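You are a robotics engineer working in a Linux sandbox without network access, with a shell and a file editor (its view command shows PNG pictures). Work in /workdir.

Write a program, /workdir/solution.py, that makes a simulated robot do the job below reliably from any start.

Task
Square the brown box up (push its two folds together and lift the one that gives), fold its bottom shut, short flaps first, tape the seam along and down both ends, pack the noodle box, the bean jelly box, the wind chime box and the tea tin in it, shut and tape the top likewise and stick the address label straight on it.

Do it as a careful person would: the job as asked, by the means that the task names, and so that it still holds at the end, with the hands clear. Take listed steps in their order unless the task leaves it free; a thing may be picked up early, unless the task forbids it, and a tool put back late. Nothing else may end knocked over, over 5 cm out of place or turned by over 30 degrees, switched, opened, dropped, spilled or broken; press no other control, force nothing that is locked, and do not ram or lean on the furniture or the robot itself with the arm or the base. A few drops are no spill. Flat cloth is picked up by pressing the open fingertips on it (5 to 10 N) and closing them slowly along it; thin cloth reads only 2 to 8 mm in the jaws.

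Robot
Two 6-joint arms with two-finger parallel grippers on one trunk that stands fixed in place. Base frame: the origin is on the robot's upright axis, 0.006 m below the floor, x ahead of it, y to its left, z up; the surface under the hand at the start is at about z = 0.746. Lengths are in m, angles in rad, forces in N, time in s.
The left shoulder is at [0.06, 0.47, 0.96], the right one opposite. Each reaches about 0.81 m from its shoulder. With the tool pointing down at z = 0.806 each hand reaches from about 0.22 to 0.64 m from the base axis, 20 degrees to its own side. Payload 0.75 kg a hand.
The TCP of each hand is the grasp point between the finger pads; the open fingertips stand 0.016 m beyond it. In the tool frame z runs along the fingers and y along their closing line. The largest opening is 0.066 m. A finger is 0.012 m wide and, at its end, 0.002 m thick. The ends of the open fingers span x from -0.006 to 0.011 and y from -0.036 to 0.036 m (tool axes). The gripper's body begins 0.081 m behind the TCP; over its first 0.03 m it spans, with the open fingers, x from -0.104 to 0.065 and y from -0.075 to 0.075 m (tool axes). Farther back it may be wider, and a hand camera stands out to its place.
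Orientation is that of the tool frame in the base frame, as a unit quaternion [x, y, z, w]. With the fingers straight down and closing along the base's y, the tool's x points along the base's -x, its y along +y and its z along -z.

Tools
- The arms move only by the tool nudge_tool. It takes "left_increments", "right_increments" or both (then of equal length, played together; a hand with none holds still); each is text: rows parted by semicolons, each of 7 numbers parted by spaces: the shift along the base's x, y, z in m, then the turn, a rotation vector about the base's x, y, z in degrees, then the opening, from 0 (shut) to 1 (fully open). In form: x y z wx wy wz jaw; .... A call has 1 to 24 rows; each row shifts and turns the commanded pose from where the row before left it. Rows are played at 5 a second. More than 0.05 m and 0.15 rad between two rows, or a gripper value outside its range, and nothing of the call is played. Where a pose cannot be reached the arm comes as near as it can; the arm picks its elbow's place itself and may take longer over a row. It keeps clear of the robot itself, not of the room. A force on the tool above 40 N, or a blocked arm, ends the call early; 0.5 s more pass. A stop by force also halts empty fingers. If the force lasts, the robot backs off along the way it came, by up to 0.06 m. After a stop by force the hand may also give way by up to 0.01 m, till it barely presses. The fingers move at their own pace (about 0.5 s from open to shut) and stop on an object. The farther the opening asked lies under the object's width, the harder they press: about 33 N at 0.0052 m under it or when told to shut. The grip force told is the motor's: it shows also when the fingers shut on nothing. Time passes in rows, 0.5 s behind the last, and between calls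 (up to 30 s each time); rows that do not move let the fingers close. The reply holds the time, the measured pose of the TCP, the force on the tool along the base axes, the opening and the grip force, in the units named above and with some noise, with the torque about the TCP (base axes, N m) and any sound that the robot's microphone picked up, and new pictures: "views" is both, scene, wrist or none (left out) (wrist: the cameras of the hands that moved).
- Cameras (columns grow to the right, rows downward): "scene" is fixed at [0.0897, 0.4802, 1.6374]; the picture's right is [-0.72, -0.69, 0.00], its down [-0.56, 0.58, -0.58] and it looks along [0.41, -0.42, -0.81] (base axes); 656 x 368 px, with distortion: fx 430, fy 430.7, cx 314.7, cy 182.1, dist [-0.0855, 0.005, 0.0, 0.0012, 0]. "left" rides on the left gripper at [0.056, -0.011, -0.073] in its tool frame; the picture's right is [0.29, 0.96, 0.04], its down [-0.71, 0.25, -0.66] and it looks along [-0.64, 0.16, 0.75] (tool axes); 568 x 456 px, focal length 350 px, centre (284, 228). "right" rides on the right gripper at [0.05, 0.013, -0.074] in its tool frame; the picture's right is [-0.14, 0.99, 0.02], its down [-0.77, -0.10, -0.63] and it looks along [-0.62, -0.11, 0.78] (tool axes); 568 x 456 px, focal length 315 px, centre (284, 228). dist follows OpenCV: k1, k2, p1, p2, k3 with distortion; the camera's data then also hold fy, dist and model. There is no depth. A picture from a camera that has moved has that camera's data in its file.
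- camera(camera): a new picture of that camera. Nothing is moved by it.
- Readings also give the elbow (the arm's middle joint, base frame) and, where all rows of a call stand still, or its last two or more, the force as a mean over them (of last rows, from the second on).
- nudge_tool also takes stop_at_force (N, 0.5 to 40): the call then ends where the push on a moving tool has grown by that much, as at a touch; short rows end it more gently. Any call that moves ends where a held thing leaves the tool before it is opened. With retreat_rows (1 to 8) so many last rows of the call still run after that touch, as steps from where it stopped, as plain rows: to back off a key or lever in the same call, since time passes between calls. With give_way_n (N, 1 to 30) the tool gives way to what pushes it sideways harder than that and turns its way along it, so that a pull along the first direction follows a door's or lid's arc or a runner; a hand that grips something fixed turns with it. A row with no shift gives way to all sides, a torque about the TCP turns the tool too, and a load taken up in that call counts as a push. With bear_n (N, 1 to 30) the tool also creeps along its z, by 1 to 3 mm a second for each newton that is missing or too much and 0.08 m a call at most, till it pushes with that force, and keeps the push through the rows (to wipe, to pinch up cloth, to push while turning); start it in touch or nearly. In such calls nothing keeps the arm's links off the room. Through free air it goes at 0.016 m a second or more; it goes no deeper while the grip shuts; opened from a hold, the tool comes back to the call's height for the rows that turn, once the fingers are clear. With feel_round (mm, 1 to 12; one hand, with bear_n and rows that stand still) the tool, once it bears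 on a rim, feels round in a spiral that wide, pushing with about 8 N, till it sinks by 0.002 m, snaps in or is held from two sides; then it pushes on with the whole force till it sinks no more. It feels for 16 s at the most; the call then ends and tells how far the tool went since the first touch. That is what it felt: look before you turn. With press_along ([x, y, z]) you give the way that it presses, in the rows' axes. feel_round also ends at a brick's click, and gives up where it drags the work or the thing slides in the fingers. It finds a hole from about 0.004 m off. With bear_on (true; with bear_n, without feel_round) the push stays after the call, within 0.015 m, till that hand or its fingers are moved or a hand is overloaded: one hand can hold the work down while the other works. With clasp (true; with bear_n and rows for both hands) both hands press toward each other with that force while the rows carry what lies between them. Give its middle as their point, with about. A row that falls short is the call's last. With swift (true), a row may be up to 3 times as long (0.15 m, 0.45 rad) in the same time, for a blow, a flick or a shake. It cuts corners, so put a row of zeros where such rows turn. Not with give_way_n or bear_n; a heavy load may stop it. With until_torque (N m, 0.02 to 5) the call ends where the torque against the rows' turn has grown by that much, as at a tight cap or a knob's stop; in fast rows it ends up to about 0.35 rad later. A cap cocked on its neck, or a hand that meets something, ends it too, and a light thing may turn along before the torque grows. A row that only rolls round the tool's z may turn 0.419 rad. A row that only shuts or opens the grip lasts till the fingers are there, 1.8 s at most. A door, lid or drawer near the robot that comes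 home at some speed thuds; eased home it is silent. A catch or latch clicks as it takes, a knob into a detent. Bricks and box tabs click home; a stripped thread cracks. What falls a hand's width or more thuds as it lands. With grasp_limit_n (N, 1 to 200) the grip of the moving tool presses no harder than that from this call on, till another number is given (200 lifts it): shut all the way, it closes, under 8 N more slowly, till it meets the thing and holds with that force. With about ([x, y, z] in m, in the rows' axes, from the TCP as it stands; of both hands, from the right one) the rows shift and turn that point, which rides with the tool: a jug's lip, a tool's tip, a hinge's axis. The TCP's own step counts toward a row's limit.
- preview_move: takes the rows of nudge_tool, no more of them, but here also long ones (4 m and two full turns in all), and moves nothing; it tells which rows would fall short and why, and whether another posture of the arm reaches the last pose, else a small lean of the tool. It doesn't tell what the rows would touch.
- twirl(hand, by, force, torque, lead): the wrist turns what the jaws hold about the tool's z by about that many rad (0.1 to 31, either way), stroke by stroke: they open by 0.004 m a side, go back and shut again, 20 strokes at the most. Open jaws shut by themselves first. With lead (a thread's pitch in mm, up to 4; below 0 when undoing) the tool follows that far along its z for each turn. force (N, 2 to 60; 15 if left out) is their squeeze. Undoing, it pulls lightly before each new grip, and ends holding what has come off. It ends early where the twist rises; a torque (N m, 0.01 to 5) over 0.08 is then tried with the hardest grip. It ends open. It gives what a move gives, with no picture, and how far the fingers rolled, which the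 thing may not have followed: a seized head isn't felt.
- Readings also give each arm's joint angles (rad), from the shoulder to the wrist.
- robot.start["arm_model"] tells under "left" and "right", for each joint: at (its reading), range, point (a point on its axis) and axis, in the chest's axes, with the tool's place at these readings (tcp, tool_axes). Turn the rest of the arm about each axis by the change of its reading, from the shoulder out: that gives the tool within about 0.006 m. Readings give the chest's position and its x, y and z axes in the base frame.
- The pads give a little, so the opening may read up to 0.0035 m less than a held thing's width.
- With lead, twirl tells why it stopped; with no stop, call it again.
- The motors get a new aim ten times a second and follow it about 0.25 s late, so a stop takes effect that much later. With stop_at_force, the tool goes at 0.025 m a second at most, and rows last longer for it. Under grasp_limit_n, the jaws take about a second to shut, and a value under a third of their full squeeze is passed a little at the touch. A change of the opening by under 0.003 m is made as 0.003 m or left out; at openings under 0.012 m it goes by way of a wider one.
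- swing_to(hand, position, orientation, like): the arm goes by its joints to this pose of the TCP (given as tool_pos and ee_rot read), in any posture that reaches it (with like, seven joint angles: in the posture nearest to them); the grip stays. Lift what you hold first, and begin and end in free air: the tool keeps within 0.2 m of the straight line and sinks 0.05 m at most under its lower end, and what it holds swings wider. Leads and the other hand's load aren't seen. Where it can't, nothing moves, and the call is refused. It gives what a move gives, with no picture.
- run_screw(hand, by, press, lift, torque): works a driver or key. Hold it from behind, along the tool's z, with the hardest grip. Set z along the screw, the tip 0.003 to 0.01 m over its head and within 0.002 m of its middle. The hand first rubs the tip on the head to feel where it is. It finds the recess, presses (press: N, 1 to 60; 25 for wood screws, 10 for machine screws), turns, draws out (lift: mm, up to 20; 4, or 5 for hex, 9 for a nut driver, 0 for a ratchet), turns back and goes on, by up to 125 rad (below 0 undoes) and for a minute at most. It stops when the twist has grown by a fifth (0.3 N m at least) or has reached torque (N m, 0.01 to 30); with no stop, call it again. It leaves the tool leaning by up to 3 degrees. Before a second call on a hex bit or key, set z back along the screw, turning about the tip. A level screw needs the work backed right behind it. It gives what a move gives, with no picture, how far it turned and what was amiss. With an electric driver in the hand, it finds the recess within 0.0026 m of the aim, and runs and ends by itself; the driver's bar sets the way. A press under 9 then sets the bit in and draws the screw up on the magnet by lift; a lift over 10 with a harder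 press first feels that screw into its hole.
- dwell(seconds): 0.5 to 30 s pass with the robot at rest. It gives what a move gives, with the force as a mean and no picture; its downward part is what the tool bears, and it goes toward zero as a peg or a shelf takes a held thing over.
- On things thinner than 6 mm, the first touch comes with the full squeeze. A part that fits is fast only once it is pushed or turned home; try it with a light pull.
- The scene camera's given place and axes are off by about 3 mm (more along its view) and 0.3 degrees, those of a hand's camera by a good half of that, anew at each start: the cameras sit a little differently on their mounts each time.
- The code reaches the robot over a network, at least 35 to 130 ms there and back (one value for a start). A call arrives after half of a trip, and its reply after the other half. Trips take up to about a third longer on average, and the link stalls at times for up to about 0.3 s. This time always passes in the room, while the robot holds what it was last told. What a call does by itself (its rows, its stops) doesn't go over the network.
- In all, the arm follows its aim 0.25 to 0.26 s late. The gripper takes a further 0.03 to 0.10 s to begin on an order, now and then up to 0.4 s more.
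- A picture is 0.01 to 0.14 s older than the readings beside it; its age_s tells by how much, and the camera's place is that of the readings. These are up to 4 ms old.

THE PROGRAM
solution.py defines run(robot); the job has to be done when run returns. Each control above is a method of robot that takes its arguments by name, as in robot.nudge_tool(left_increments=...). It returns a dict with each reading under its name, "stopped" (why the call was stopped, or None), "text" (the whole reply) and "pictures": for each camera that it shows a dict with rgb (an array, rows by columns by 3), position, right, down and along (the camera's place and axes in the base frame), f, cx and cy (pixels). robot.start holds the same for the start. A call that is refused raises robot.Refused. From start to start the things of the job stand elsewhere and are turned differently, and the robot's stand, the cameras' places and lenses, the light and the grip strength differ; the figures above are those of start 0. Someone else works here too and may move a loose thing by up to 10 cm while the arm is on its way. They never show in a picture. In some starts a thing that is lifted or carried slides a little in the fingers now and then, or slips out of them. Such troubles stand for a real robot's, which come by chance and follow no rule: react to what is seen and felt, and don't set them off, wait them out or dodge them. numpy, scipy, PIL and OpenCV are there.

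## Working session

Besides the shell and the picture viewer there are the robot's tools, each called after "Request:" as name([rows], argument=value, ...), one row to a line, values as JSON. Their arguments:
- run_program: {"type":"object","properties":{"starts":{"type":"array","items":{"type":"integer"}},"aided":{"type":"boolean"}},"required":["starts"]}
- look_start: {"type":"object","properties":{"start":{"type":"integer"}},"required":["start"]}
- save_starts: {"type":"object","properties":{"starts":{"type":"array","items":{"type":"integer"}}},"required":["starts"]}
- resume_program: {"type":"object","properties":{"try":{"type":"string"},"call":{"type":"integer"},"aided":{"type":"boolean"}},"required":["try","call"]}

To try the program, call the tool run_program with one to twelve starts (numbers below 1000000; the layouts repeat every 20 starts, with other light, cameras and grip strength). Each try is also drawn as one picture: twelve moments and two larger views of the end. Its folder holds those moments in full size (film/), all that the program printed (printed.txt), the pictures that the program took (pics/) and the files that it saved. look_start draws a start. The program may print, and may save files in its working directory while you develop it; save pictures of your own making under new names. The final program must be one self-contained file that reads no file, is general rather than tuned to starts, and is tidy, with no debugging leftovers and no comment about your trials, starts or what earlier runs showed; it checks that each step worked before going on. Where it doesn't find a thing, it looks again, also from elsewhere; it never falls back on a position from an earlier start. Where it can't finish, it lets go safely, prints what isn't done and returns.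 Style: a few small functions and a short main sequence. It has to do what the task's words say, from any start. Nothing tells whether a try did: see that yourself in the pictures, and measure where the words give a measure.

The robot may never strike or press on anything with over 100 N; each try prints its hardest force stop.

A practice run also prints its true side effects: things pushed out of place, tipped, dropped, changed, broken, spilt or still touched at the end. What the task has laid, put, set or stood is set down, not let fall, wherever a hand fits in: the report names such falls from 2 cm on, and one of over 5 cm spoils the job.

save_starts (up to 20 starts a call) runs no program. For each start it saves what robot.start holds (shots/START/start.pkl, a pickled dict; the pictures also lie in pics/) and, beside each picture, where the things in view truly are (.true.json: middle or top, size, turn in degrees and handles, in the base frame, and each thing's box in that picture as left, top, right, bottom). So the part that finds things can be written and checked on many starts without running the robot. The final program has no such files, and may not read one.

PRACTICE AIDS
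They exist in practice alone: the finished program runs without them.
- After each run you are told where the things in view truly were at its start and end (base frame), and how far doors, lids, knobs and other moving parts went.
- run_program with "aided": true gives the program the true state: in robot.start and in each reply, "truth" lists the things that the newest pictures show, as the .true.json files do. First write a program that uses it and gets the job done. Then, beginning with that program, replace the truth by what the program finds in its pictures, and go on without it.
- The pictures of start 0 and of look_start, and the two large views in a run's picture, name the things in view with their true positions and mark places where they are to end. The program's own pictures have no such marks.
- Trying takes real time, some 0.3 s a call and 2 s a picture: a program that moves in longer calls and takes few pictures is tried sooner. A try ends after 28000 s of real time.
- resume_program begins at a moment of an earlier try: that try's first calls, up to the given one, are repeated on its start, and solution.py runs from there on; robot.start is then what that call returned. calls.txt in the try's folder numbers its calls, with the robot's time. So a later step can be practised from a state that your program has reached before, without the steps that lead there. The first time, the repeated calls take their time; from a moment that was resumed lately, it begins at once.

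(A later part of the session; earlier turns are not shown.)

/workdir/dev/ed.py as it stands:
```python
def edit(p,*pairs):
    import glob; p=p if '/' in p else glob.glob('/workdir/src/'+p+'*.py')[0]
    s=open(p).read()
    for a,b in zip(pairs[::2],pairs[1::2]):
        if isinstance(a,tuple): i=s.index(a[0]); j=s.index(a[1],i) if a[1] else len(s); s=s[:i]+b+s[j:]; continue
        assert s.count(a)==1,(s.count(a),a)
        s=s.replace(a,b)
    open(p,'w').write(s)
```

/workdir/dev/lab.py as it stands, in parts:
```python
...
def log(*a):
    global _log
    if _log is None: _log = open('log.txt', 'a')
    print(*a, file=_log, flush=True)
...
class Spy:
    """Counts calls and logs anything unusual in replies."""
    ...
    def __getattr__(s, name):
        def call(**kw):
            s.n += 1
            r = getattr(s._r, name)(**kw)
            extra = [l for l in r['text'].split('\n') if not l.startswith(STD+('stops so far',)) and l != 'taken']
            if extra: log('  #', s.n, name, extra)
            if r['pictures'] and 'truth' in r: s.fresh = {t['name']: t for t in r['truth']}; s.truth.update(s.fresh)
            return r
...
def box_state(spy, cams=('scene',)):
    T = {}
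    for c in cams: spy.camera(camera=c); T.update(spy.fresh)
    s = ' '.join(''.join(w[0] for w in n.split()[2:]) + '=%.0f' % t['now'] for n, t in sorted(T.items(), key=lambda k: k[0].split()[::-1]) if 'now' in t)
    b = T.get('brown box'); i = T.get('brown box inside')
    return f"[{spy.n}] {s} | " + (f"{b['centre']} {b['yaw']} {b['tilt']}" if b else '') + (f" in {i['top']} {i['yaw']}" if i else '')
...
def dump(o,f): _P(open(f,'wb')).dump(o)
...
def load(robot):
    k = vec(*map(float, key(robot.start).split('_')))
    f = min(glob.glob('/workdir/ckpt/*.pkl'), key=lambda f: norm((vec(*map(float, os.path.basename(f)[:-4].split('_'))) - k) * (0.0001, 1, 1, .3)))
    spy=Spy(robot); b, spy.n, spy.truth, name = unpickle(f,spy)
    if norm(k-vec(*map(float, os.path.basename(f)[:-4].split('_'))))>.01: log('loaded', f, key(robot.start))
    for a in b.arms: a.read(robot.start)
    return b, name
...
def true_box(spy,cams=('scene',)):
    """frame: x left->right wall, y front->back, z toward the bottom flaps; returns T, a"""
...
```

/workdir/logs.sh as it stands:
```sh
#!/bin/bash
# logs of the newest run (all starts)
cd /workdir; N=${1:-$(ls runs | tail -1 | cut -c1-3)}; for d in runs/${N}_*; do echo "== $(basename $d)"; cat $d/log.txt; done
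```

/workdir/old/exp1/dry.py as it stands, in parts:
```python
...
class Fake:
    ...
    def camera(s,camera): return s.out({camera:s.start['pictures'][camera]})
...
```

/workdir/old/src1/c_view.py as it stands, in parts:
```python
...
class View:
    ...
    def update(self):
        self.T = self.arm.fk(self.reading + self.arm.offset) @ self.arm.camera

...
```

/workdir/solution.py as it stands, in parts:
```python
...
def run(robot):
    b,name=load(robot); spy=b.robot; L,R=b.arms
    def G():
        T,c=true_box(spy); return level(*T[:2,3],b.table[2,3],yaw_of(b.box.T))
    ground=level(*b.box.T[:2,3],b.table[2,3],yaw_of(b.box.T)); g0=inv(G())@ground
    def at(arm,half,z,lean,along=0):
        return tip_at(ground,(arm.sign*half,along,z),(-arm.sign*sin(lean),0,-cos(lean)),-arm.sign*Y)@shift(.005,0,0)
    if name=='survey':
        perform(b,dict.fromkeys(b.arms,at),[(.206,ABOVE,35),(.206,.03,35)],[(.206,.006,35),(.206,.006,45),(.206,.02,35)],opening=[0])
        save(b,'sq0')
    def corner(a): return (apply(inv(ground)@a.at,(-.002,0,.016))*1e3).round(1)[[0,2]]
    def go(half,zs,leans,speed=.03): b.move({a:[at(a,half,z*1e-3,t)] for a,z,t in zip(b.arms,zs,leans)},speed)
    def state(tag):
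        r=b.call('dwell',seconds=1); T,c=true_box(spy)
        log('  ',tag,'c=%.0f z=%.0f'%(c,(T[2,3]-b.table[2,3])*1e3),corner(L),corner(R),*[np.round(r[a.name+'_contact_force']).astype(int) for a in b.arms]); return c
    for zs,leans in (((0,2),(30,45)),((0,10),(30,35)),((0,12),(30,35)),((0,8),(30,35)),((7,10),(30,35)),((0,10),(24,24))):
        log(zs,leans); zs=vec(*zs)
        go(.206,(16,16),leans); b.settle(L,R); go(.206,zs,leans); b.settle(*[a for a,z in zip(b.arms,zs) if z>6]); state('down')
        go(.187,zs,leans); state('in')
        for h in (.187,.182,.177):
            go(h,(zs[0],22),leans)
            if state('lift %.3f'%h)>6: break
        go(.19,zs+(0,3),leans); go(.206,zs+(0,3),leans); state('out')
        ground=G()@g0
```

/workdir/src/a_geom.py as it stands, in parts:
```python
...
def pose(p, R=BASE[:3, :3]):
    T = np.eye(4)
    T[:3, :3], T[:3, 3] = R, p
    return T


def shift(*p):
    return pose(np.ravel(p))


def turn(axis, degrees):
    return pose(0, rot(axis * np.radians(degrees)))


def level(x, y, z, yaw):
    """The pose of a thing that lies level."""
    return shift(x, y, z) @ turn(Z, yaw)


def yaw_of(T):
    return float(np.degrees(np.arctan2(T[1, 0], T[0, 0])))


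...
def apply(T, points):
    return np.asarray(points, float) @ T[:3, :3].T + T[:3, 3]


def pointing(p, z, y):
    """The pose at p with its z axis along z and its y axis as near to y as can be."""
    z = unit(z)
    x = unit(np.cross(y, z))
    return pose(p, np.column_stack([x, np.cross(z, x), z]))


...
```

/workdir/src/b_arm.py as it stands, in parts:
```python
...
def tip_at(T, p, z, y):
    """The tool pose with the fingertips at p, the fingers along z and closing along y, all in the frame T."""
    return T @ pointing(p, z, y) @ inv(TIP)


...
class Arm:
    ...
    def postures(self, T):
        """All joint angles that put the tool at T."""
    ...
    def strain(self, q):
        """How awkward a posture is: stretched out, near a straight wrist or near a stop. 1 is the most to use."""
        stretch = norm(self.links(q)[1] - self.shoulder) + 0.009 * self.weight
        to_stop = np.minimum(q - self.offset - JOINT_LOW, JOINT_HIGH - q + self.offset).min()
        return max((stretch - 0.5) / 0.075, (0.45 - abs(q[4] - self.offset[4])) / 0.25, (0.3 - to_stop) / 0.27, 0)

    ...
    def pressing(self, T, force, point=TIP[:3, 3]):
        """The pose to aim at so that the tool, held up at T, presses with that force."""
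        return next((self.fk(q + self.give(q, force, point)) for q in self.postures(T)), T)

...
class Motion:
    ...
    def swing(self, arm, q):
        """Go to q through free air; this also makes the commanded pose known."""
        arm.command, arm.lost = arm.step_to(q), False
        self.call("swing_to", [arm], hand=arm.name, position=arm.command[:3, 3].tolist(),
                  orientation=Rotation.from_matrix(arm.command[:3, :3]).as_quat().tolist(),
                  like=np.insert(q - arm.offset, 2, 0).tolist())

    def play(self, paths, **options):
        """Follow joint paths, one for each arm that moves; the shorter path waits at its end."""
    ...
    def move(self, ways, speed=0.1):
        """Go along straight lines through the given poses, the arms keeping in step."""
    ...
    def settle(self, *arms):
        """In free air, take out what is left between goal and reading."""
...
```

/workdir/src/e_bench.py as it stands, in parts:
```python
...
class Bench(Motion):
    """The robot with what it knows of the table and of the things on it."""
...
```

Request:
resume_program(try="055_start9", call=62, aided=true)

```text
start 9: the program ran to its end; ended at 102 s after 1 calls; force stops 0; side effects: none; picture: runs/059_start9/film.png
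truly, at the start (base frame, m): brown box middle [0.471, 0.068, 0.745], turned -103.0 degrees; noodle box middle [0.432, 0.241, 0.76], turned -92.0 degrees; brown box inside top [0.428, 0.077, 0.827], turned -103.0 degrees; bean jelly box middle [0.362, 0.365, 0.759], turned -171.0 degrees; wind chime box middle [0.464, 0.392, 0.771], turned -46.0 degrees; tea tin middle [0.458, -0.26, 0.777], turned -97.0 degrees; address label middle [0.591, 0.338, 0.819], turned -82.0 degrees; brown box back bottom flap middle [0.347, -0.068, 0.755], turned to 0.0 degrees (shut 90.0, open 0.0); brown box back wall middle [0.436, -0.088, 0.755], turned to 178.0 degrees (shut 90.0, open 0.0); brown box front bottom flap middle [0.382, 0.088, 0.745], turned to 0.0 degrees (shut 90.0, open 0.0); brown box left bottom flap middle [0.394, 0.121, 0.752], turned to 0.0 degrees (shut 90.0, open 0.0); brown box left wall middle [0.479, 0.102, 0.752], turned to 2.0 degrees (shut 90.0, open 0.0); brown box back top flap middle [0.525, -0.109, 0.755], turned to 0.0 degrees (shut 90.0, open 0.0); brown box front top flap middle [0.56, 0.047, 0.745], turned to 0.0 degrees (shut 90.0, open 0.0); brown box left top flap middle [0.564, 0.082, 0.752], turned to 0.0 degrees (shut 90.0, open 0.0); label feeder middle [0.616, 0.341, 0.781], turned -82.0 degrees
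truly, at the end (base frame, m): brown box middle [0.471, 0.068, 0.745], turned -103.0 degrees; noodle box middle [0.432, 0.241, 0.76], turned -92.0 degrees; brown box inside top [0.428, 0.077, 0.827], turned -103.0 degrees; bean jelly box middle [0.362, 0.365, 0.759], turned -171.0 degrees; wind chime box middle [0.464, 0.392, 0.771], turned -46.0 degrees; tea tin middle [0.458, -0.26, 0.777], turned -97.0 degrees; address label middle [0.591, 0.338, 0.819], turned -82.0 degrees; magazine bundle middle [0.505, 0.567, 0.762], turned -78.0 degrees
truly, parts that move: brown box back bottom flap turns from 90 (shut) to 0 (open) degrees: 0 at the start, 0 to 0 on the way, 0 at the end; brown box back wall turns from 90 (shut) to 0 (open) degrees: 178 at the start, 178 to 178 on the way, 178 at the end; brown box front bottom flap turns from 90 (shut) to 0 (open) degrees: 0 at the start, 0 to 0 on the way, 0 at the end; brown box left bottom flap turns from 90 (shut) to 0 (open) degrees: 0 at the start, 0 to 0 on the way, 0 at the end; brown box left wall turns from 90 (shut) to 0 (open) degrees: 2 at the start, 2 to 2 on the way, 2 at the end; brown box back top flap turns from 90 (shut) to 0 (open) degrees: 0 at the start, 0 to 0 on the way, 0 at the end; brown box front top flap turns from 90 (shut) to 0 (open) degrees: 0 at the start, 0 to 0 on the way, 0 at the end; brown box left top flap turns from 90 (shut) to 0 (open) degrees: 0 at the start, 0 to 0 on the way, 0 at the end
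```

```bash
cd /workdir && ./logs.sh | cut -c1-200
```

```text
== 059_start9
FAIL ValueError('Cannot align zero length primary vectors') run:69>run:8>G:7>true_box:96>scipy.spatial.transform._rotation.Rotation.align_vectors:3560
```

```bash
cd /workdir && python3 - <<'EOF'
import sys; sys.path.insert(0,'dev')
from ed import edit
edit('/workdir/solution.py',"; g0=inv(G())@ground","; g0=None","        go(.206,(16,16),leans); b.settle(L,R);","        go(.206,(16,16),leans); g0=inv(G())@ground if g0 is None else g0; b.settle(L,R);")
edit('/workdir/dev/lab.py',"    for c in cams: spy.camera(camera=c); T.update(spy.fresh)\n    walls=","    for c in dict.fromkeys(cams+('left','right')):\n        if c in cams or sum('brown box' in n for n in T)<5: spy.camera(camera=c); T.update(spy.fresh)\n    if sum('brown box' in n for n in T)<3: return BASE,np.nan\n    walls=")
EOF
```

```text
(no output)
```

Request:
resume_program(try="055_start9", call=62, aided=true)

```text
start 9: the program ran to its end; ended at 136 s after 22 calls; force stops 0; side effects: none; picture: runs/060_start9/film.png
truly, at the start (base frame, m): brown box middle [0.471, 0.068, 0.745], turned -103.0 degrees; noodle box middle [0.432, 0.241, 0.76], turned -92.0 degrees; brown box inside top [0.428, 0.077, 0.827], turned -103.0 degrees; bean jelly box middle [0.362, 0.365, 0.759], turned -171.0 degrees; wind chime box middle [0.464, 0.392, 0.771], turned -46.0 degrees; tea tin middle [0.458, -0.26, 0.777], turned -97.0 degrees; address label middle [0.591, 0.338, 0.819], turned -82.0 degrees; brown box back bottom flap middle [0.347, -0.068, 0.755], turned to 0.0 degrees (shut 90.0, open 0.0); brown box back wall middle [0.436, -0.088, 0.755], turned to 178.0 degrees (shut 90.0, open 0.0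); brown box front bottom flap middle [0.382, 0.088, 0.745], turned to 0.0 degrees (shut 90.0, open 0.0); brown box left bottom flap middle [0.394, 0.121, 0.752], turned to 0.0 degrees (shut 90.0, open 0.0); brown box left wall middle [0.479, 0.102, 0.752], turned to 2.0 degrees (shut 90.0, open 0.0); brown box back top flap middle [0.525, -0.109, 0.755], turned to 0.0 degrees (shut 90.0, open 0.0); brown box front top flap middle [0.56, 0.047, 0.745], turned to 0.0 degrees (shut 90.0, open 0.0); brown box left top flap middle [0.564, 0.082, 0.752], turned to 0.0 degrees (shut 90.0, open 0.0); label feeder middle [0.616, 0.341, 0.781], turned -82.0 degrees
truly, at the end (base frame, m): brown box middle [0.471, 0.068, 0.745], turned -103.0 degrees; noodle box middle [0.396, 0.248, 0.76], turned -92.0 degrees; brown box inside top [0.428, 0.077, 0.827], turned -103.0 degrees; bean jelly box middle [0.362, 0.365, 0.759], turned -171.0 degrees; wind chime box middle [0.464, 0.392, 0.771], turned -46.0 degrees; tea tin middle [0.458, -0.26, 0.777], turned -97.0 degrees; address label middle [0.591, 0.338, 0.819], turned -82.0 degrees; brown box left bottom flap middle [0.394, 0.121, 0.752], turned to 0.0 degrees (shut 90.0, open 0.0); brown box front bottom flap middle [0.382, 0.088, 0.745], turned to 0.0 degrees (shut 90.0, open 0.0); brown box left wall middle [0.479, 0.102, 0.752], turned to 2.0 degrees (shut 90.0, open 0.0); label feeder middle [0.616, 0.341, 0.781], turned -82.0 degrees; brown box left top flap middle [0.564, 0.082, 0.752], turned to 0.0 degrees (shut 90.0, open 0.0); brown box front top flap middle [0.56, 0.047, 0.745], turned to 0.0 degrees (shut 90.0, open 0.0); brown box back bottom flap middle [0.347, -0.068, 0.755], turned to 0.0 degrees (shut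 90.0, open 0.0); magazine bundle middle [0.505, 0.567, 0.762], turned -78.0 degrees; brown box back wall middle [0.436, -0.088, 0.755], turned to 178.0 degrees (shut 90.0, open 0.0)
truly, parts that move: brown box back bottom flap turns from 90 (shut) to 0 (open) degrees: 0 at the start, 0 to 0 on the way, 0 at the end; brown box back wall turns from 90 (shut) to 0 (open) degrees: 178 at the start, 178 to 178 on the way, 178 at the end; brown box front bottom flap turns from 90 (shut) to 0 (open) degrees: 0 at the start, 0 to 0 on the way, 0 at the end; brown box left bottom flap turns from 90 (shut) to 0 (open) degrees: 0 at the start, 0 to 0 on the way, 0 at the end; brown box left wall turns from 90 (shut) to 0 (open) degrees: 2 at the start, 2 to 2 on the way, 2 at the end; brown box back top flap turns from 90 (shut) to 0 (open) degrees: 0 at the start, 0 to 0 on the way, 0 at the end; brown box front top flap turns from 90 (shut) to 0 (open) degrees: 0 at the start, 0 to 0 on the way, 0 at the end; brown box left top flap turns from 90 (shut) to 0 (open) degrees: 0 at the start, 0 to 0 on the way, 0 at the end
```

```bash
cd /workdir && ./logs.sh | cut -c1-200
```

```text
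== 060_start9
  set aside noodle box
  locate noodle [ 3 -3 -1] 0.94 near
  plan left 0.07 open=0.0599 spin=0 pitc=0  
  close noodle [ 5 -3 -1] [92] change [1.2 0.4]
  plan left 0.07 open=0.0599 spin=0 pitc=0  
  by [-0.034  0.009]
  plan left 2.34 open=0 (strain 0.07@0/5 d=0.505 q=[ 0.3  0.6  1.4  0.7  1.2 -1.8]; gap -4@3)
FAIL Trouble('the left hand has no room or no reach') perform:127>reach:45
```

```bash
cd /workdir && python3 - <<'EOF'
import sys; sys.path.insert(0,'dev')
from ed import edit
edit('/workdir/solution.py',"    def at(arm,half,z,lean,along=0):\n","    def at(arm,half,z,lean,along=0):\n        lean=min(lean,30) if arm is L else lean\n")
EOF
```

```text
(no output)
```

Request:
resume_program(try="055_start9", call=62, aided=true)

```text
start 9: the program ran to its end; ended at 158 s after 37 calls; force stops 1, the hardest at 41 N; side effects: the hand isn't clear of gift box; picture: runs/061_start9/film.png
truly, at the start (base frame, m): brown box middle [0.471, 0.068, 0.745], turned -103.0 degrees; noodle box middle [0.432, 0.241, 0.76], turned -92.0 degrees; brown box inside top [0.428, 0.077, 0.827], turned -103.0 degrees; bean jelly box middle [0.362, 0.365, 0.759], turned -171.0 degrees; wind chime box middle [0.464, 0.392, 0.771], turned -46.0 degrees; tea tin middle [0.458, -0.26, 0.777], turned -97.0 degrees; address label middle [0.591, 0.338, 0.819], turned -82.0 degrees; brown box back bottom flap middle [0.347, -0.068, 0.755], turned to 0.0 degrees (shut 90.0, open 0.0); brown box back wall middle [0.436, -0.088, 0.755], turned to 178.0 degrees (shut 90.0, open 0.0); brown box front bottom flap middle [0.382, 0.088, 0.745], turned to 0.0 degrees (shut 90.0, open 0.0); brown box left bottom flap middle [0.394, 0.121, 0.752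], turned to 0.0 degrees (shut 90.0, open 0.0); brown box left wall middle [0.479, 0.102, 0.752], turned to 2.0 degrees (shut 90.0, open 0.0); brown box back top flap middle [0.525, -0.109, 0.755], turned to 0.0 degrees (shut 90.0, open 0.0); brown box front top flap middle [0.56, 0.047, 0.745], turned to 0.0 degrees (shut 90.0, open 0.0); brown box left top flap middle [0.564, 0.082, 0.752], turned to 0.0 degrees (shut 90.0, open 0.0); label feeder middle [0.616, 0.341, 0.781], turned -82.0 degrees
truly, at the end (base frame, m): brown box middle [0.471, 0.068, 0.745], turned -103.0 degrees; noodle box middle [0.396, 0.248, 0.76], turned -92.0 degrees; brown box inside top [0.428, 0.077, 0.827], turned -103.0 degrees; bean jelly box middle [0.362, 0.365, 0.759], turned -171.0 degrees; tea tin middle [0.458, -0.26, 0.777], turned -97.0 degrees; address label middle [0.591, 0.338, 0.819], turned -82.0 degrees; brown box left wall middle [0.479, 0.102, 0.752], turned to 2.0 degrees (shut 90.0, open 0.0); brown box right wall middle [0.428, -0.123, 0.748], turned to 2.0 degrees (shut 90.0, open 0.0); brown box left top flap middle [0.564, 0.082, 0.752], turned to 0.0 degrees (shut 90.0, open 0.0); brown box right top flap middle [0.513, -0.142, 0.748], turned to -0.0 degrees (shut 90.0, open 0.0); brown box right bottom flap middle [0.343, -0.103, 0.748], turned to -0.0 degrees (shut 90.0, open 0.0); brown box left bottom flap middle [0.394, 0.121, 0.752], turned to 0.0 degrees (shut 90.0, open 0.0); brown box back wall middle [0.436, -0.088, 0.755], turned to 178.0 degrees (shut 90.0, open 0.0); brown box back top flap middle [0.525, -0.109, 0.755], turned to 0.0 degrees (shut 90.0, open 0.0); brown box front top flap middle [0.56, 0.047, 0.745], turned to 0.0 degrees (shut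 90.0, open 0.0); brown box back bottom flap middle [0.347, -0.068, 0.755], turned to 0.0 degrees (shut 90.0, open 0.0)
truly, parts that move: brown box back bottom flap turns from 90 (shut) to 0 (open) degrees: 0 at the start, 0 to 0 on the way, 0 at the end; brown box back wall turns from 90 (shut) to 0 (open) degrees: 178 at the start, 178 to 178 on the way, 178 at the end; brown box front bottom flap turns from 90 (shut) to 0 (open) degrees: 0 at the start, 0 to 0 on the way, 0 at the end; brown box left bottom flap turns from 90 (shut) to 0 (open) degrees: 0 at the start, 0 to 0 on the way, 0 at the end; brown box left wall turns from 90 (shut) to 0 (open) degrees: 2 at the start, 2 to 2 on the way, 2 at the end; brown box back top flap turns from 90 (shut) to 0 (open) degrees: 0 at the start, 0 to 0 on the way, 0 at the end; brown box front top flap turns from 90 (shut) to 0 (open) degrees: 0 at the start, 0 to 0 on the way, 0 at the end; brown box left top flap turns from 90 (shut) to 0 (open) degrees: 0 at the start, 0 to 0 on the way, 0 at the end
```

```bash
cd /workdir && ./logs.sh | cut -c1-200
```

```text
== 061_start9
  set aside noodle box
  locate noodle [ 4 -3 -1] 0.94 near
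  plan left 0.07 open=0.0598 spin=0 pitc=0  
  close noodle [ 5 -3 -1] [92] change [1.2 0.4]
  plan left 0.07 open=0.0598 spin=0 pitc=0  
  by [-0.034  0.009]
  plan left 0.81 open=0 (strain 0.11@0/5 d=0.508 q=[ 0.4  0.6  1.3  0.6  1.2 -1.7]; gap 4@1)
  plan right 0.94 open=0 (strain 0.00@0/5 d=0.357 q=[ 0.4  0.2  2.1  0.9  0.6 -1.6]; gap 3@3)
CKPT sq0 061_start9 92 t=152
(0, 2) (30, 45)
   down c=2 z=5 [-206.7    6.4] [206.6   8.2] [-17   8  13] [-18 -13  22]
  # 99 nudge_tool ['stopped in row 3 (right hand): the force on the tool passed its limit at 41 N (the readings are from after the stop); the commanded pose is now the measured one']
  ! 99 a move was cut short: stopped in row 3 (right hand): the force on the tool passed its limit at 41 N (the readings are from after the stop); the comman
FAIL Trouble('a move was cut short: stopped in row 3 (right hand): the force on the tool passed its limit at 41 N (the readings are from after the stop); the commanded pose is now the measured one') m
```

```bash
cd /workdir && tail -4 runs/061_start9/calls.txt | cut -c1-300; python3 - <<'EOF'
import sys; sys.path.insert(0,'dev')
from ed import edit
edit('/workdir/dev/lab.py',"            if extra: log(","""            if 'left_torque' in r: print(s.n,r['clock'],*[v for a in('left','right') for k in('_joint angles','_contact_force','_torque') for v in r[a+k]],file=open('readings.txt','a'))
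            if extra: log(""")
edit('/workdir/solution.py',"(((0,2),(30,45)),((0,10),(30,35)),((0,12),(30,35)),((0,8),(30,35)),((7,10),(30,35)),((0,10),(24,24)))","(((4,11),(30,35)),((4,13),(30,35)),((4,8),(30,35)),((9,11),(30,35)),((3,11),(24,24)),((9,14),(30,35)))",
"            go(h,(zs[0],22),leans)","            go(h,(zs[0]+8,26),leans)","(.187,.182,.177)","(.187,.183,.179)",
"go(.206,zs,leans); b.settle(*[a for a,z in zip(b.arms,zs) if z>6]);","go(.206,zs,leans);")
EOF
```

```text
96 155.5 s nudge_tool
97 157.1 s dwell
98 157.1 s camera
99 158.2 s nudge_tool
```

Request:
resume_program(try="061_start9", call=92, aided=true)

```text
start 9: the program ran to its end; ended at 276 s after 141 calls; force stops 0; side effects: gift label feed is still touched; picture: runs/062_start9/film.png
truly, at the start (base frame, m): brown box middle [0.471, 0.068, 0.745], turned -103.0 degrees; noodle box middle [0.432, 0.241, 0.76], turned -92.0 degrees; brown box inside top [0.428, 0.077, 0.827], turned -103.0 degrees; bean jelly box middle [0.362, 0.365, 0.759], turned -171.0 degrees; wind chime box middle [0.464, 0.392, 0.771], turned -46.0 degrees; tea tin middle [0.458, -0.26, 0.777], turned -97.0 degrees; address label middle [0.591, 0.338, 0.819], turned -82.0 degrees; brown box back bottom flap middle [0.347, -0.068, 0.755], turned to 0.0 degrees (shut 90.0, open 0.0); brown box back wall middle [0.436, -0.088, 0.755], turned to 178.0 degrees (shut 90.0, open 0.0); brown box front bottom flap middle [0.382, 0.088, 0.745], turned to 0.0 degrees (shut 90.0, open 0.0); brown box left bottom flap middle [0.394, 0.121, 0.752], turned to 0.0 degrees (shut 90.0, open 0.0); brown box left wall middle [0.479, 0.102, 0.752], turned to 2.0 degrees (shut 90.0, open 0.0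); brown box back top flap middle [0.525, -0.109, 0.755], turned to 0.0 degrees (shut 90.0, open 0.0); brown box front top flap middle [0.56, 0.047, 0.745], turned to 0.0 degrees (shut 90.0, open 0.0); brown box left top flap middle [0.564, 0.082, 0.752], turned to 0.0 degrees (shut 90.0, open 0.0); label feeder middle [0.616, 0.341, 0.781], turned -82.0 degrees
truly, at the end (base frame, m): brown box middle [0.51, 0.124, 0.745], turned -92.0 degrees; noodle box middle [0.395, 0.266, 0.76], turned -90.0 degrees; brown box inside top [0.466, 0.125, 0.827], turned -92.0 degrees; bean jelly box middle [0.362, 0.365, 0.759], turned -171.0 degrees; wind chime box middle [0.464, 0.392, 0.771], turned -46.0 degrees; tea tin middle [0.471, -0.259, 0.777], turned -109.0 degrees; address label middle [0.55, 0.387, 0.78], turned 8.0 degrees; brown box left wall middle [0.511, 0.159, 0.752], turned to 2.0 degrees (shut 90.0, open 0.0); brown box left top flap middle [0.599, 0.156, 0.752], turned to 0.1 degrees (shut 90.0, open 0.0); brown box right wall middle [0.503, -0.071, 0.748], turned to 2.0 degrees (shut 90.0, open 0.0); brown box right bottom flap middle [0.416, -0.068, 0.748], turned to 0.0 degrees (shut 90.0, open 0.0); brown box front top flap middle [0.601, 0.12, 0.745], turned to -0.0 degrees (shut 90.0, open 0.0); label feeder middle [0.627, 0.353, 0.781], turned -81.0 degrees; brown box back wall middle [0.504, -0.036, 0.755], turned to 178.0 degrees (shut 90.0, open 0.0); brown box back bottom flap middle [0.413, -0.033, 0.755], turned to 0.2 degrees (shut 90.0, open 0.0); brown box left bottom flap middle [0.424, 0.162, 0.752], turned to 0.0 degrees (shut 90.0, open 0.0)
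truly, parts that move: brown box back bottom flap turns from 90 (shut) to 0 (open) degrees: 0 at the start, 0 to 0.2 on the way, 0.2 at the end; brown box back wall turns from 90 (shut) to 0 (open) degrees: 178 at the start, 177.9 to 178 on the way, 178 at the end; brown box front bottom flap turns from 90 (shut) to 0 (open) degrees: 0 at the start, 0 to 0.1 on the way, -0 at the end; brown box left bottom flap turns from 90 (shut) to 0 (open) degrees: 0 at the start, 0 to 0 on the way, 0 at the end; brown box left wall turns from 90 (shut) to 0 (open) degrees: 2 at the start, 2 to 2.1 on the way, 2 at the end; brown box back top flap turns from 90 (shut) to 0 (open) degrees: 0 at the start, 0 to 0.2 on the way, 0.2 at the end; brown box front top flap turns from 90 (shut) to 0 (open) degrees: 0 at the start, 0 to 0 on the way, -0 at the end; brown box left top flap turns from 90 (shut) to 0 (open) degrees: 0 at the start, 0 to 0.1 on the way, 0.1 at the end
```

```bash
cd /workdir && ./logs.sh | cut -c1-200
```

```text
== 062_start9
(4, 11) (30, 35)
   down c=2 z=5 [-205.5    7.4] [206.1  10.6] [-15   6  10] [-12  -3   6]
   in c=2 z=5 [-198.6    7. ] [190.5   9.2] [-10  12   8] [-12  -9   7]
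   lift 0.187 c=2 z=12 [-195.4    8.7] [190.1  21.9] [11  0 -6] [  6  -1 -10]
   lift 0.183 c=2 z=13 [-195.4    8.7] [189.4  22.8] [-1 10 -1] [-11 -14   3]
   lift 0.179 c=2 z=11 [-195.4    9.7] [188.4  20.2] [-3 11  2] [-12 -16   7]
   out c=2 z=5 [-201.8    7.5] [204.6  14. ] [ 9 -6 -2] [10  7 -9]
(4, 13) (30, 35)
   down c=2 z=5 [-206.2    9.1] [205.2  13.4] [-13   6   5] [-5 -3  6]
   in c=2 z=6 [-193.3    9.7] [191.2  11.8] [-11  11   8] [-13 -14  11]
   lift 0.187 c=2 z=5 [-187.1   11.6] [187.6  24.4] [16 -6 -9] [ 5  3 -8]
   lift 0.183 c=2 z=5 [-183.6   13.6] [183.3  26.2] [ 5 -2 -5] [-7 -6  1]
   lift 0.179 c=2 z=5 [-180.9   13.7] [179.1  25.5] [ 4  1 -2] [-9 -6  6]
   out c=2 z=5 [-205.3    8.1] [202.7  16.4] [ 8 -4 -4] [11  6 -9]
(4, 8) (30, 35)
   down c=2 z=5 [-204.8   11.1] [207.9   6.7] [-12   5   6] [-10  -5   7]
   in c=2 z=5 [-191.1   11.1] [191.9   7.1] [-12   9   6] [-11  -9   8]
   lift 0.187 c=2 z=5 [-186.7   13.8] [188.6  24. ] [ 15  -5 -10] [ 10   4 -10]
   lift 0.183 c=2 z=5 [-181.6   15.7] [185.5  24.6] [ 4  0 -5] [-8 -4  1]
   lift 0.179 c=2 z=5 [-180.    15.8] [182.7  24.7] [-2  2 -2] [-9 -6  5]
   out c=2 z=5 [-199.    14.4] [206.8  11.4] [ 9 -8 -2] [ 8  5 -9]
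(9, 11) (30, 35)
   down c=2 z=5 [-205.4   10.1] [206.7  11.4] [-13   5   6] [-6 -3  6]
   in c=2 z=5 [-191.9   10.4] [191.9   8.8] [-12   9   7] [-12  -9   6]
   lift 0.187 c=2 z=13 [-188.5   14.2] [189.5  23.4] [18 -4 -8] [ 5  3 -9]
   lift 0.183 c=2 z=13 [-188.3   14. ] [188.1  24.5] [-3  4 -4] [ -9 -10   2]
   lift 0.179 c=2 z=13 [-182.    15.6] [184.2  24. ] [12 -1 -3] [-12 -11   5]
   out c=2 z=5 [-196.9   14.8] [204.7  14.4] [12 -8  1] [10  7 -9]
(3, 11) (24, 24)
   down c=2 z=5 [-201.8   16.9] [204.9  11.1] [-32   1  15] [-10  -5   4]
   in c=2 z=5 [-200.8   11.1] [189.   10.2] [-17   6   8] [-13 -10   4]
   lift 0.187 c=2 z=5 [-201.9   11. ] [186.9  24.1] [22 -7 -8] [-1 -2 -8]
   lift 0.183 c=2 z=5 [-199.6   12.1] [182.9  27.6] [-2  1 -5] [-12  -8   2]
   lift 0.179 c=2 z=5 [-196.    12.3] [180.1  25.2] [-4  2 -2] [-12 -10   3]
   out c=2 z=5 [-201.9   12.3] [204.7  12.1] [ 10 -14   1] [13  8 -7]
(9, 14) (30, 35)
   down c=2 z=5 [-197.6   19.5] [206.3  15.2] [-21 -11  13] [1 0 5]
   in c=2 z=6 [-198.4   15.9] [189.5  13.8] [-9 -4 10] [-12  -9   7]
   lift 0.187 c=2 z=5 [-198.6   15.2] [187.9  23.1] [ 17 -11  -6] [11  6 -9]
   lift 0.183 c=2 z=5 [-198.2   14.8] [184.8  24.4] [12 -7 -4] [-10  -6   2]
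   lift 0.179 c=2 z=5 [-198.3   14.7] [180.4  25. ] [10 -6 -3] [-12  -8   5]
   out c=2 z=5 [-197.7   14.7] [205.9  15.6] [ 13 -22   6] [12  8 -9]
```

```bash
cd /workdir && cat > solution.py <<'EOF'
import sys; sys.path.insert(0,'/workdir/dev')
from tr import *
@guard
def run(robot):
    b,name=load(robot); spy=b.robot; L,R=b.arms
    ground=level(*b.box.T[:2,3],b.table[2,3],yaw_of(b.box.T))
    def at(arm,half,z,lean,F):
        return arm.pressing(tip_at(ground,(arm.sign*half,0,z),(-arm.sign*sin(lean),0,-cos(lean)),-arm.sign*Y)@shift(.005,0,0),-F*arm.sign*ground[:3,0])
    def corner(a): return (apply(inv(ground)@a.at,(-.002,0,.016))*1e3).round().astype(int)[[0,2]]
    def go(half,zs,leans,F=0,speed=.03): b.move({a:[at(a,half,z*1e-3,t,F)] for a,z,t in zip(b.arms,zs,leans)},speed)
    def state(tag):
        r=b.call('dwell',seconds=1); T,c=true_box(spy)
        log('  ',tag,'c=%.1f z=%.0f'%(c,(T[2,3]-b.table[2,3])*1e3),corner(L),corner(R),*[np.round(r[a.name+'_contact_force']).astype(int) for a in b.arms]); return c
    for op,zs,leans,leans2 in ((.02,(2,6),(20,20),(31,31)),(.02,(2,6),(20,20),(20,20)),(.02,(2,6),(20,20),(31,10)),(.02,(2,10),(28,28),(28,28))):
        log(op,zs,leans,leans2); zs=vec(*zs); L.opening=R.opening=op
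        go(.204,(16,16),leans); b.settle(L,R); go(.204,zs,leans)
        go(.192,zs,leans,5); state('in')
        go(.192,zs+12,leans,5)
        for F in (8,12,16,20):
            go(.192,zs+20,leans2,F)
            if state('F %d'%F)>6: break
        go(.192,zs+20,leans,5); go(.192,zs+3,leans,3); go(.204,zs+3,leans); state('out')
EOF
```

```text
(no output)
```

Request:
resume_program(try="061_start9", call=92, aided=true)

```text
start 9: the program ran to its end; ended at 255 s after 101 calls; force stops 0; side effects: the hand isn't clear of gift tea; picture: runs/063_start9/film.png
truly, at the start (base frame, m): brown box middle [0.471, 0.068, 0.745], turned -103.0 degrees; noodle box middle [0.432, 0.241, 0.76], turned -92.0 degrees; brown box inside top [0.428, 0.077, 0.827], turned -103.0 degrees; bean jelly box middle [0.362, 0.365, 0.759], turned -171.0 degrees; wind chime box middle [0.464, 0.392, 0.771], turned -46.0 degrees; tea tin middle [0.458, -0.26, 0.777], turned -97.0 degrees; address label middle [0.591, 0.338, 0.819], turned -82.0 degrees; brown box back bottom flap middle [0.347, -0.068, 0.755], turned to 0.0 degrees (shut 90.0, open 0.0); brown box back wall middle [0.436, -0.088, 0.755], turned to 178.0 degrees (shut 90.0, open 0.0); brown box front bottom flap middle [0.382, 0.088, 0.745], turned to 0.0 degrees (shut 90.0, open 0.0); brown box left bottom flap middle [0.394, 0.121, 0.752], turned to 0.0 degrees (shut 90.0, open 0.0); brown box left wall middle [0.479, 0.102, 0.752], turned to 2.0 degrees (shut 90.0, open 0.0); brown box back top flap middle [0.525, -0.109, 0.755], turned to 0.0 degrees (shut 90.0, open 0.0); brown box front top flap middle [0.56, 0.047, 0.745], turned to 0.0 degrees (shut 90.0, open 0.0); brown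 box left top flap middle [0.564, 0.082, 0.752], turned to 0.0 degrees (shut 90.0, open 0.0); label feeder middle [0.616, 0.341, 0.781], turned -82.0 degrees
truly, at the end (base frame, m): brown box middle [0.469, 0.064, 0.745], turned -103.0 degrees; noodle box middle [0.39, 0.249, 0.76], turned -93.0 degrees; brown box inside top [0.425, 0.074, 0.827], turned -103.0 degrees; bean jelly box middle [0.362, 0.365, 0.759], turned -171.0 degrees; tea tin middle [0.462, -0.262, 0.777], turned -94.0 degrees; address label middle [0.591, 0.338, 0.819], turned -82.0 degrees; brown box right wall middle [0.425, -0.126, 0.748], turned to 2.0 degrees (shut 90.0, open 0.0); brown box left wall middle [0.476, 0.098, 0.752], turned to 2.0 degrees (shut 90.0, open 0.0); brown box right top flap middle [0.51, -0.145, 0.748], turned to -0.1 degrees (shut 90.0, open 0.0); brown box back wall middle [0.433, -0.092, 0.755], turned to 178.0 degrees (shut 90.0, open 0.0); brown box right bottom flap middle [0.34, -0.106, 0.748], turned to -0.1 degrees (shut 90.0, open 0.0); brown box left top flap middle [0.562, 0.079, 0.752], turned to 0.1 degrees (shut 90.0, open 0.0); brown box left bottom flap middle [0.391, 0.118, 0.752], turned to 0.1 degrees (shut 90.0, open 0.0); brown box back top flap middle [0.522, -0.112, 0.755], turned to 0.2 degrees (shut 90.0, open 0.0); brown box back bottom flap middle [0.344, -0.071, 0.755], turned to 0.2 degrees (shut 90.0, open 0.0); brown box front top flap middle [0.558, 0.044, 0.745], turned to 0.0 degrees (shut 90.0, open 0.0)
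truly, parts that move: brown box back bottom flap turns from 90 (shut) to 0 (open) degrees: 0 at the start, 0 to 0.2 on the way, 0.2 at the end; brown box back wall turns from 90 (shut) to 0 (open) degrees: 178 at the start, 178 to 178 on the way, 178 at the end; brown box front bottom flap turns from 90 (shut) to 0 (open) degrees: 0 at the start, 0 to 0 on the way, 0 at the end; brown box left bottom flap turns from 90 (shut) to 0 (open) degrees: 0 at the start, 0 to 0.1 on the way, 0.1 at the end; brown box left wall turns from 90 (shut) to 0 (open) degrees: 2 at the start, 2 to 2 on the way, 2 at the end; brown box back top flap turns from 90 (shut) to 0 (open) degrees: 0 at the start, 0 to 0.2 on the way, 0.2 at the end; brown box front top flap turns from 90 (shut) to 0 (open) degrees: 0 at the start, 0 to 0 on the way, 0 at the end; brown box left top flap turns from 90 (shut) to 0 (open) degrees: 0 at the start, 0 to 0.1 on the way, 0.1 at the end
```

```bash
cd /workdir && ./logs.sh | cut -c1-200
```

```text
== 063_start9
0.02 (2, 6) (20, 20) (31, 31)
   in c=2.0 z=6 [-187   11] [194   3] [-6 12  6] [-14 -15   4]
   F 8 c=2.0 z=5 [-171   27] [183  29] [10 -5 -4] [10  6 -8]
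   F 12 c=2.0 z=5 [-162   28] [180  30] [ 2 -1 -4] [ 4  1 -8]
   F 16 c=2.0 z=5 [-151   28] [176  31] [ 4 -2 -5] [ 2 -1 -8]
   F 20 c=2.0 z=5 [-141   29] [173  33] [12 -5 -7] [ 1 -1 -6]
   out c=2.0 z=5 [-203   10] [202  10] [ 5 -3 -3] [11  8 -8]
0.02 (2, 6) (20, 20) (20, 20)
   in c=2.0 z=5 [-186   10] [194   4] [-12  12   6] [-12 -14   5]
   F 8 c=2.0 z=5 [-171   26] [186  25] [ 7 -4 -8] [-4 -3 -9]
   F 12 c=2.0 z=5 [-161   28] [179  30] [-1 -1 -8] [-3 -2 -7]
   F 16 c=2.0 z=5 [-150   29] [176  30] [11 -7 -7] [-1 -1 -6]
   F 20 c=2.0 z=5 [-140   30] [172  32] [ 8 -5 -8] [-3 -2 -7]
   out c=2.0 z=5 [-204   10] [203   8] [ 6 -4 -5] [12  8 -7]
0.02 (2, 6) (20, 20) (31, 10)
   in c=2.0 z=6 [-185   12] [193   5] [-7  8  6] [-13 -12   5]
   F 8 c=2.0 z=5 [-171   28] [183  30] [ 7 -5 -3] [-11 -10   3]
   F 12 c=2.0 z=5 [-161   29] [178  31] [ 4 -1 -3] [-7 -6  1]
   F 16 c=2.0 z=5 [-152   29] [174  31] [ 7 -3 -4] [-4 -4 -1]
   F 20 c=2.0 z=5 [-141   30] [170  31] [ 5 -2 -4] [-1 -2 -5]
   out c=2.0 z=5 [-203   10] [202   9] [ 6 -4 -4] [11  8 -7]
0.02 (2, 10) (28, 28) (28, 28)
   in c=2.0 z=5 [-193    7] [195   9] [-8 14  6] [-13 -14   9]
   F 8 c=2.0 z=5 [-172   20] [185  30] [10 -4 -8] [-3 -1 -8]
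   F 12 c=2.0 z=5 [-161   22] [181  32] [10 -5 -8] [ 0 -2 -7]
   F 16 c=2.0 z=5 [-152   23] [176  35] [ 9 -5 -8] [ 3  1 -6]
   F 20 c=2.0 z=5 [-141   24] [173  36] [14 -6 -7] [-3 -2 -8]
   out c=2.0 z=5 [-203   10] [203  11] [ 0 -1 -1] [11  7 -7]
```

```bash
cd /workdir && cp solution.py old/exp1/exp_open2.py && cat > solution.py <<'EOF'
import sys; sys.path.insert(0,'/workdir/dev')
from tr import *
@guard
def run(robot):
    spy=Spy(robot); b=Bench(spy); rng=np.random.default_rng(int(sum(robot.start['left_tool_pos'])*1e4)); D=[]
    for a in b.arms: b.swing(a,PARKED)
    def rec(n):
        for dt in ((.5,) if n%4 else (.5,2)):
            q0={a:a.reading for a in b.arms}; r=b.call('dwell',seconds=dt)
            for a in b.arms: D.append(dict(arm=a.name,n=n,dt=dt,wanted=a.wanted,lead=a.lead,sag=a.sag(a.goal),first=q0[a],reading=a.reading,F=r[a.name+'_contact_force'],M=r[a.name+'_torque']))
    for k in range(16):
        Q={}
        for a in b.arms:
            while True:
                T=shift(rng.uniform(.3,.6),-a.sign*rng.uniform(.2,.4),rng.uniform(.93,1.03))@pose(0,rot(np.r_[rng.normal(0,.45,2),0]))@pointing(0,-Z,Y)@turn(Z,rng.uniform(-90,90))
                P=[q for q in a.postures(T) if q[4]>.3 and a.strain(q)<.7 and abs(q[3])<1.5]
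                if P: Q[a]=P[0]; break
        b.play({a:list(np.linspace(a.goal,Q[a],22)[1:]) for a in b.arms}); rec(0)
        for n in range(1,6):
            s=rng.choice([.003,.008,.02]); 
            try: b.move({a:[shift(rng.normal(0,s,3))@a.aim] for a in b.arms},rng.choice([.03,.1])); rec(n)
            except Trouble: pass
    dump((D,b),'moves.pkl')
EOF
```

```text
(no output)
```

Request:
run_program(starts=[9,3,12], aided=true)

```text
start 9: the program ran to its end; ended at 356 s after 227 calls; force stops 0; side effects: none; picture: runs/064_start9/film.png
truly, at the start (base frame, m): brown box middle [0.471, 0.068, 0.745], turned -103.0 degrees; noodle box middle [0.432, 0.241, 0.76], turned -92.0 degrees; brown box inside top [0.428, 0.077, 0.827], turned -103.0 degrees; bean jelly box middle [0.362, 0.365, 0.759], turned -171.0 degrees; wind chime box middle [0.464, 0.392, 0.771], turned -46.0 degrees; tea tin middle [0.458, -0.26, 0.777], turned -97.0 degrees; address label middle [0.591, 0.338, 0.819], turned -82.0 degrees; brown box back bottom flap middle [0.347, -0.068, 0.755], turned to 0.0 degrees (shut 90.0, open 0.0); brown box back wall middle [0.436, -0.088, 0.755], turned to 178.0 degrees (shut 90.0, open 0.0); brown box front bottom flap middle [0.382, 0.088, 0.745], turned to 0.0 degrees (shut 90.0, open 0.0); brown box left bottom flap middle [0.394, 0.121, 0.752], turned to 0.0 degrees (shut 90.0, open 0.0); brown box left wall middle [0.479, 0.102, 0.752], turned to 2.0 degrees (shut 90.0, open 0.0); brown box back top flap middle [0.525, -0.109, 0.755], turned to 0.0 degrees (shut 90.0, open 0.0); brown box front top flap middle [0.56, 0.047, 0.745], turned to 0.0 degrees (shut 90.0, open 0.0); brown box left top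 flap middle [0.564, 0.082, 0.752], turned to 0.0 degrees (shut 90.0, open 0.0); label feeder middle [0.616, 0.341, 0.781], turned -82.0 degrees
truly, at the end (base frame, m): brown box middle [0.471, 0.068, 0.745], turned -103.0 degrees; noodle box middle [0.432, 0.241, 0.76], turned -92.0 degrees; bean jelly box middle [0.362, 0.365, 0.759], turned -171.0 degrees; wind chime box middle [0.464, 0.392, 0.771], turned -46.0 degrees; tea tin middle [0.458, -0.26, 0.777], turned -97.0 degrees; address label middle [0.591, 0.338, 0.819], turned -82.0 degrees; red tape gun middle [0.582, -0.353, 0.773], turned 41.0 degrees; brown box left bottom flap middle [0.394, 0.121, 0.752], turned to 0.0 degrees (shut 90.0, open 0.0); brown box front bottom flap middle [0.382, 0.088, 0.745], turned to 0.0 degrees (shut 90.0, open 0.0); brown box back top flap middle [0.525, -0.109, 0.755], turned to 0.0 degrees (shut 90.0, open 0.0); brown box left wall middle [0.479, 0.102, 0.752], turned to 2.0 degrees (shut 90.0, open 0.0); recycling crate middle [0.707, -0.546, 0.777], turned -85.0 degrees; brown box back wall middle [0.436, -0.088, 0.755], turned to 178.0 degrees (shut 90.0, open 0.0); brown box back bottom flap middle [0.347, -0.068, 0.755], turned to 0.0 degrees (shut 90.0, open 0.0); brown box left top flap middle [0.564, 0.082, 0.752], turned to 0.0 degrees (shut 90.0, open 0.0); brown box front top flap middle [0.56, 0.047, 0.745], turned to 0.0 degrees (shut 90.0, open 0.0)
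truly, parts that move: brown box back bottom flap turns from 90 (shut) to 0 (open) degrees: 0 at the start, 0 to 0 on the way, 0 at the end; brown box back wall turns from 90 (shut) to 0 (open) degrees: 178 at the start, 178 to 178 on the way, 178 at the end; brown box front bottom flap turns from 90 (shut) to 0 (open) degrees: 0 at the start, 0 to 0 on the way, 0 at the end; brown box left bottom flap turns from 90 (shut) to 0 (open) degrees: 0 at the start, 0 to 0 on the way, 0 at the end; brown box left wall turns from 90 (shut) to 0 (open) degrees: 2 at the start, 2 to 2 on the way, 2 at the end; brown box back top flap turns from 90 (shut) to 0 (open) degrees: 0 at the start, 0 to 0 on the way, 0 at the end; brown box front top flap turns from 90 (shut) to 0 (open) degrees: 0 at the start, 0 to 0 on the way, 0 at the end; brown box left top flap turns from 90 (shut) to 0 (open) degrees: 0 at the start, 0 to 0 on the way, 0 at the end

start 3: the program ran to its end; ended at 358 s after 228 calls; force stops 0; side effects: none; picture: runs/064_start3/film.png
truly, at the start (base frame, m): brown box middle [0.461, -0.035, 0.74], turned -94.0 degrees; noodle box middle [0.464, 0.127, 0.755], turned -101.0 degrees; brown box inside top [0.417, -0.031, 0.822], turned -94.0 degrees; bean jelly box middle [0.457, 0.249, 0.754], turned 164.0 degrees; wind chime box middle [0.372, -0.341, 0.767], turned -85.0 degrees; tea tin middle [0.586, 0.295, 0.772], turned -112.0 degrees; address label middle [0.639, 0.154, 0.814], turned -107.0 degrees; brown box back bottom flap middle [0.358, -0.187, 0.75], turned to 0.0 degrees (shut 90.0, open 0.0); brown box right bottom flap middle [0.359, -0.222, 0.743], turned to -0.0 degrees (shut 90.0, open 0.0); brown box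 front bottom flap middle [0.37, -0.028, 0.74], turned to 0.0 degrees (shut 90.0, open 0.0); brown box back wall middle [0.449, -0.194, 0.75], turned to 178.0 degrees (shut 90.0, open 0.0); brown box left bottom flap middle [0.377, 0.007, 0.747], turned to 0.0 degrees (shut 90.0, open 0.0); brown box left wall middle [0.464, 0.0, 0.747], turned to 2.0 degrees (shut 90.0, open 0.0); brown box back top flap middle [0.54, -0.201, 0.75], turned to 0.0 degrees (shut 90.0, open 0.0); brown box front top flap middle [0.553, -0.042, 0.74], turned to 0.0 degrees (shut 90.0, open 0.0); brown box left top flap middle [0.551, -0.006, 0.747], turned to 0.0 degrees (shut 90.0, open 0.0)
truly, at the end (base frame, m): brown box middle [0.461, -0.035, 0.74], turned -94.0 degrees; noodle box middle [0.464, 0.127, 0.755], turned -101.0 degrees; brown box inside top [0.417, -0.031, 0.822], turned -94.0 degrees; bean jelly box middle [0.457, 0.249, 0.754], turned 164.0 degrees; wind chime box middle [0.372, -0.341, 0.767], turned -85.0 degrees; tea tin middle [0.586, 0.295, 0.772], turned -112.0 degrees; address label middle [0.639, 0.154, 0.814], turned -107.0 degrees; red tape gun middle [0.57, -0.398, 0.768], turned 30.0 degrees; magazine bundle middle [0.624, 0.46, 0.757], turned -100.0 degrees; brown box right wall middle [0.446, -0.229, 0.743], turned to 2.0 degrees (shut 90.0, open 0.0); brown box right bottom flap middle [0.359, -0.222, 0.743], turned to -0.0 degrees (shut 90.0, open 0.0); brown box back wall middle [0.449, -0.194, 0.75], turned to 178.0 degrees (shut 90.0, open 0.0); brown box back top flap middle [0.54, -0.201, 0.75], turned to 0.0 degrees (shut 90.0, open 0.0); brown box back bottom flap middle [0.358, -0.187, 0.75], turned to 0.0 degrees (shut 90.0, open 0.0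); label feeder middle [0.664, 0.146, 0.776], turned -107.0 degrees; recycling crate middle [0.613, -0.674, 0.773], turned -95.0 degrees
truly, parts that move: brown box back bottom flap turns from 90 (shut) to 0 (open) degrees: 0 at the start, 0 to 0 on the way, 0 at the end; brown box right bottom flap turns from 90 (shut) to 0 (open) degrees: -0 at the start, -0 to -0 on the way, -0 at the end; brown box front bottom flap turns from 90 (shut) to 0 (open) degrees: 0 at the start, 0 to 0 on the way, 0 at the end; brown box back wall turns from 90 (shut) to 0 (open) degrees: 178 at the start, 178 to 178 on the way, 178 at the end; brown box left bottom flap turns from 90 (shut) to 0 (open) degrees: 0 at the start, 0 to 0 on the way, 0 at the end; brown box left wall turns from 90 (shut) to 0 (open) degrees: 2 at the start, 2 to 2 on the way, 2 at the end; brown box back top flap turns from 90 (shut) to 0 (open) degrees: 0 at the start, 0 to 0 on the way, 0 at the end; brown box front top flap turns from 90 (shut) to 0 (open) degrees: 0 at the start, 0 to 0 on the way, 0 at the end

start 12: the program ran to its end; ended at 366 s after 224 calls; force stops 0; side effects: none; picture: runs/064_start12/film.png
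truly, at the start (base frame, m): brown box middle [0.446, -0.034, 0.744], turned -77.0 degrees; noodle box middle [0.437, 0.189, 0.758], turned 100.0 degrees; brown box inside top [0.403, -0.044, 0.826], turned -77.0 degrees; bean jelly box middle [0.64, 0.262, 0.757], turned 151.0 degrees; wind chime box middle [0.527, 0.284, 0.768], turned 172.0 degrees; tea tin middle [0.294, -0.281, 0.777], turned -68.0 degrees; address label middle [0.639, 0.099, 0.818], turned -77.0 degrees; brown box back bottom flap middle [0.392, -0.21, 0.754], turned to 0.0 degrees (shut 90.0, open 0.0); brown box front bottom flap middle [0.357, -0.054, 0.744], turned to 0.0 degrees (shut 90.0, open 0.0); brown box left bottom flap middle [0.353, -0.019, 0.751], turned to 0.0 degrees (shut 90.0, open 0.0); brown box right bottom flap middle [0.403, -0.244, 0.747], turned to -0.0 degrees (shut 90.0, open 0.0); brown box back wall middle [0.481, -0.19, 0.754], turned to 178.0 degrees (shut 90.0, open 0.0); brown box left wall middle [0.438, 0.0, 0.751], turned to 2.0 degrees (shut 90.0, open 0.0); brown box right wall middle [0.489, -0.225, 0.747], turned to 2.0 degrees (shut 90.0, open 0.0); brown box back top flap middle [0.57, -0.17, 0.754], turned to 0.0 degrees (shut 90.0, open 0.0); brown box front top flap middle [0.535, -0.014, 0.744], turned to 0.0 degrees (shut 90.0, open 0.0)
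truly, at the end (base frame, m): brown box middle [0.446, -0.034, 0.744], turned -77.0 degrees; noodle box middle [0.437, 0.189, 0.758], turned 100.0 degrees; brown box inside top [0.403, -0.044, 0.826], turned -77.0 degrees; bean jelly box middle [0.64, 0.262, 0.757], turned 151.0 degrees; wind chime box middle [0.527, 0.284, 0.768], turned 172.0 degrees; tea tin middle [0.294, -0.281, 0.777], turned -68.0 degrees; address label middle [0.639, 0.099, 0.818], turned -77.0 degrees; red tape gun middle [0.511, -0.443, 0.771], turned 35.0 degrees; brown box right wall middle [0.489, -0.225, 0.747], turned to 2.0 degrees (shut 90.0, open 0.0); brown box back wall middle [0.481, -0.19, 0.754], turned to 178.0 degrees (shut 90.0, open 0.0); brown box right top flap middle [0.574, -0.205, 0.747], turned to -0.0 degrees (shut 90.0, open 0.0); brown box right bottom flap middle [0.403, -0.244, 0.747], turned to -0.0 degrees (shut 90.0, open 0.0); brown box back top flap middle [0.57, -0.17, 0.754], turned to 0.0 degrees (shut 90.0, open 0.0); brown box back bottom flap middle [0.392, -0.21, 0.754], turned to 0.0 degrees (shut 90.0, open 0.0); box leaflet middle [0.822, -0.178, 0.875], turned -96.0 degrees; magazine bundle middle [0.564, 0.451, 0.759], turned -103.0 degrees
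truly, parts that move: brown box back bottom flap turns from 90 (shut) to 0 (open) degrees: 0 at the start, 0 to 0 on the way, 0 at the end; brown box front bottom flap turns from 90 (shut) to 0 (open) degrees: 0 at the start, 0 to 0 on the way, 0 at the end; brown box left bottom flap turns from 90 (shut) to 0 (open) degrees: 0 at the start, 0 to 0 on the way, 0 at the end; brown box right bottom flap turns from 90 (shut) to 0 (open) degrees: -0 at the start, -0 to -0 on the way, -0 at the end; brown box back wall turns from 90 (shut) to 0 (open) degrees: 178 at the start, 178 to 178 on the way, 178 at the end; brown box left wall turns from 90 (shut) to 0 (open) degrees: 2 at the start, 2 to 2 on the way, 2 at the end; brown box right wall turns from 90 (shut) to 0 (open) degrees: 2 at the start, 2 to 2 on the way, 2 at the end; brown box back top flap turns from 90 (shut) to 0 (open) degrees: 0 at the start, 0 to 0 on the way, 0 at the end
```

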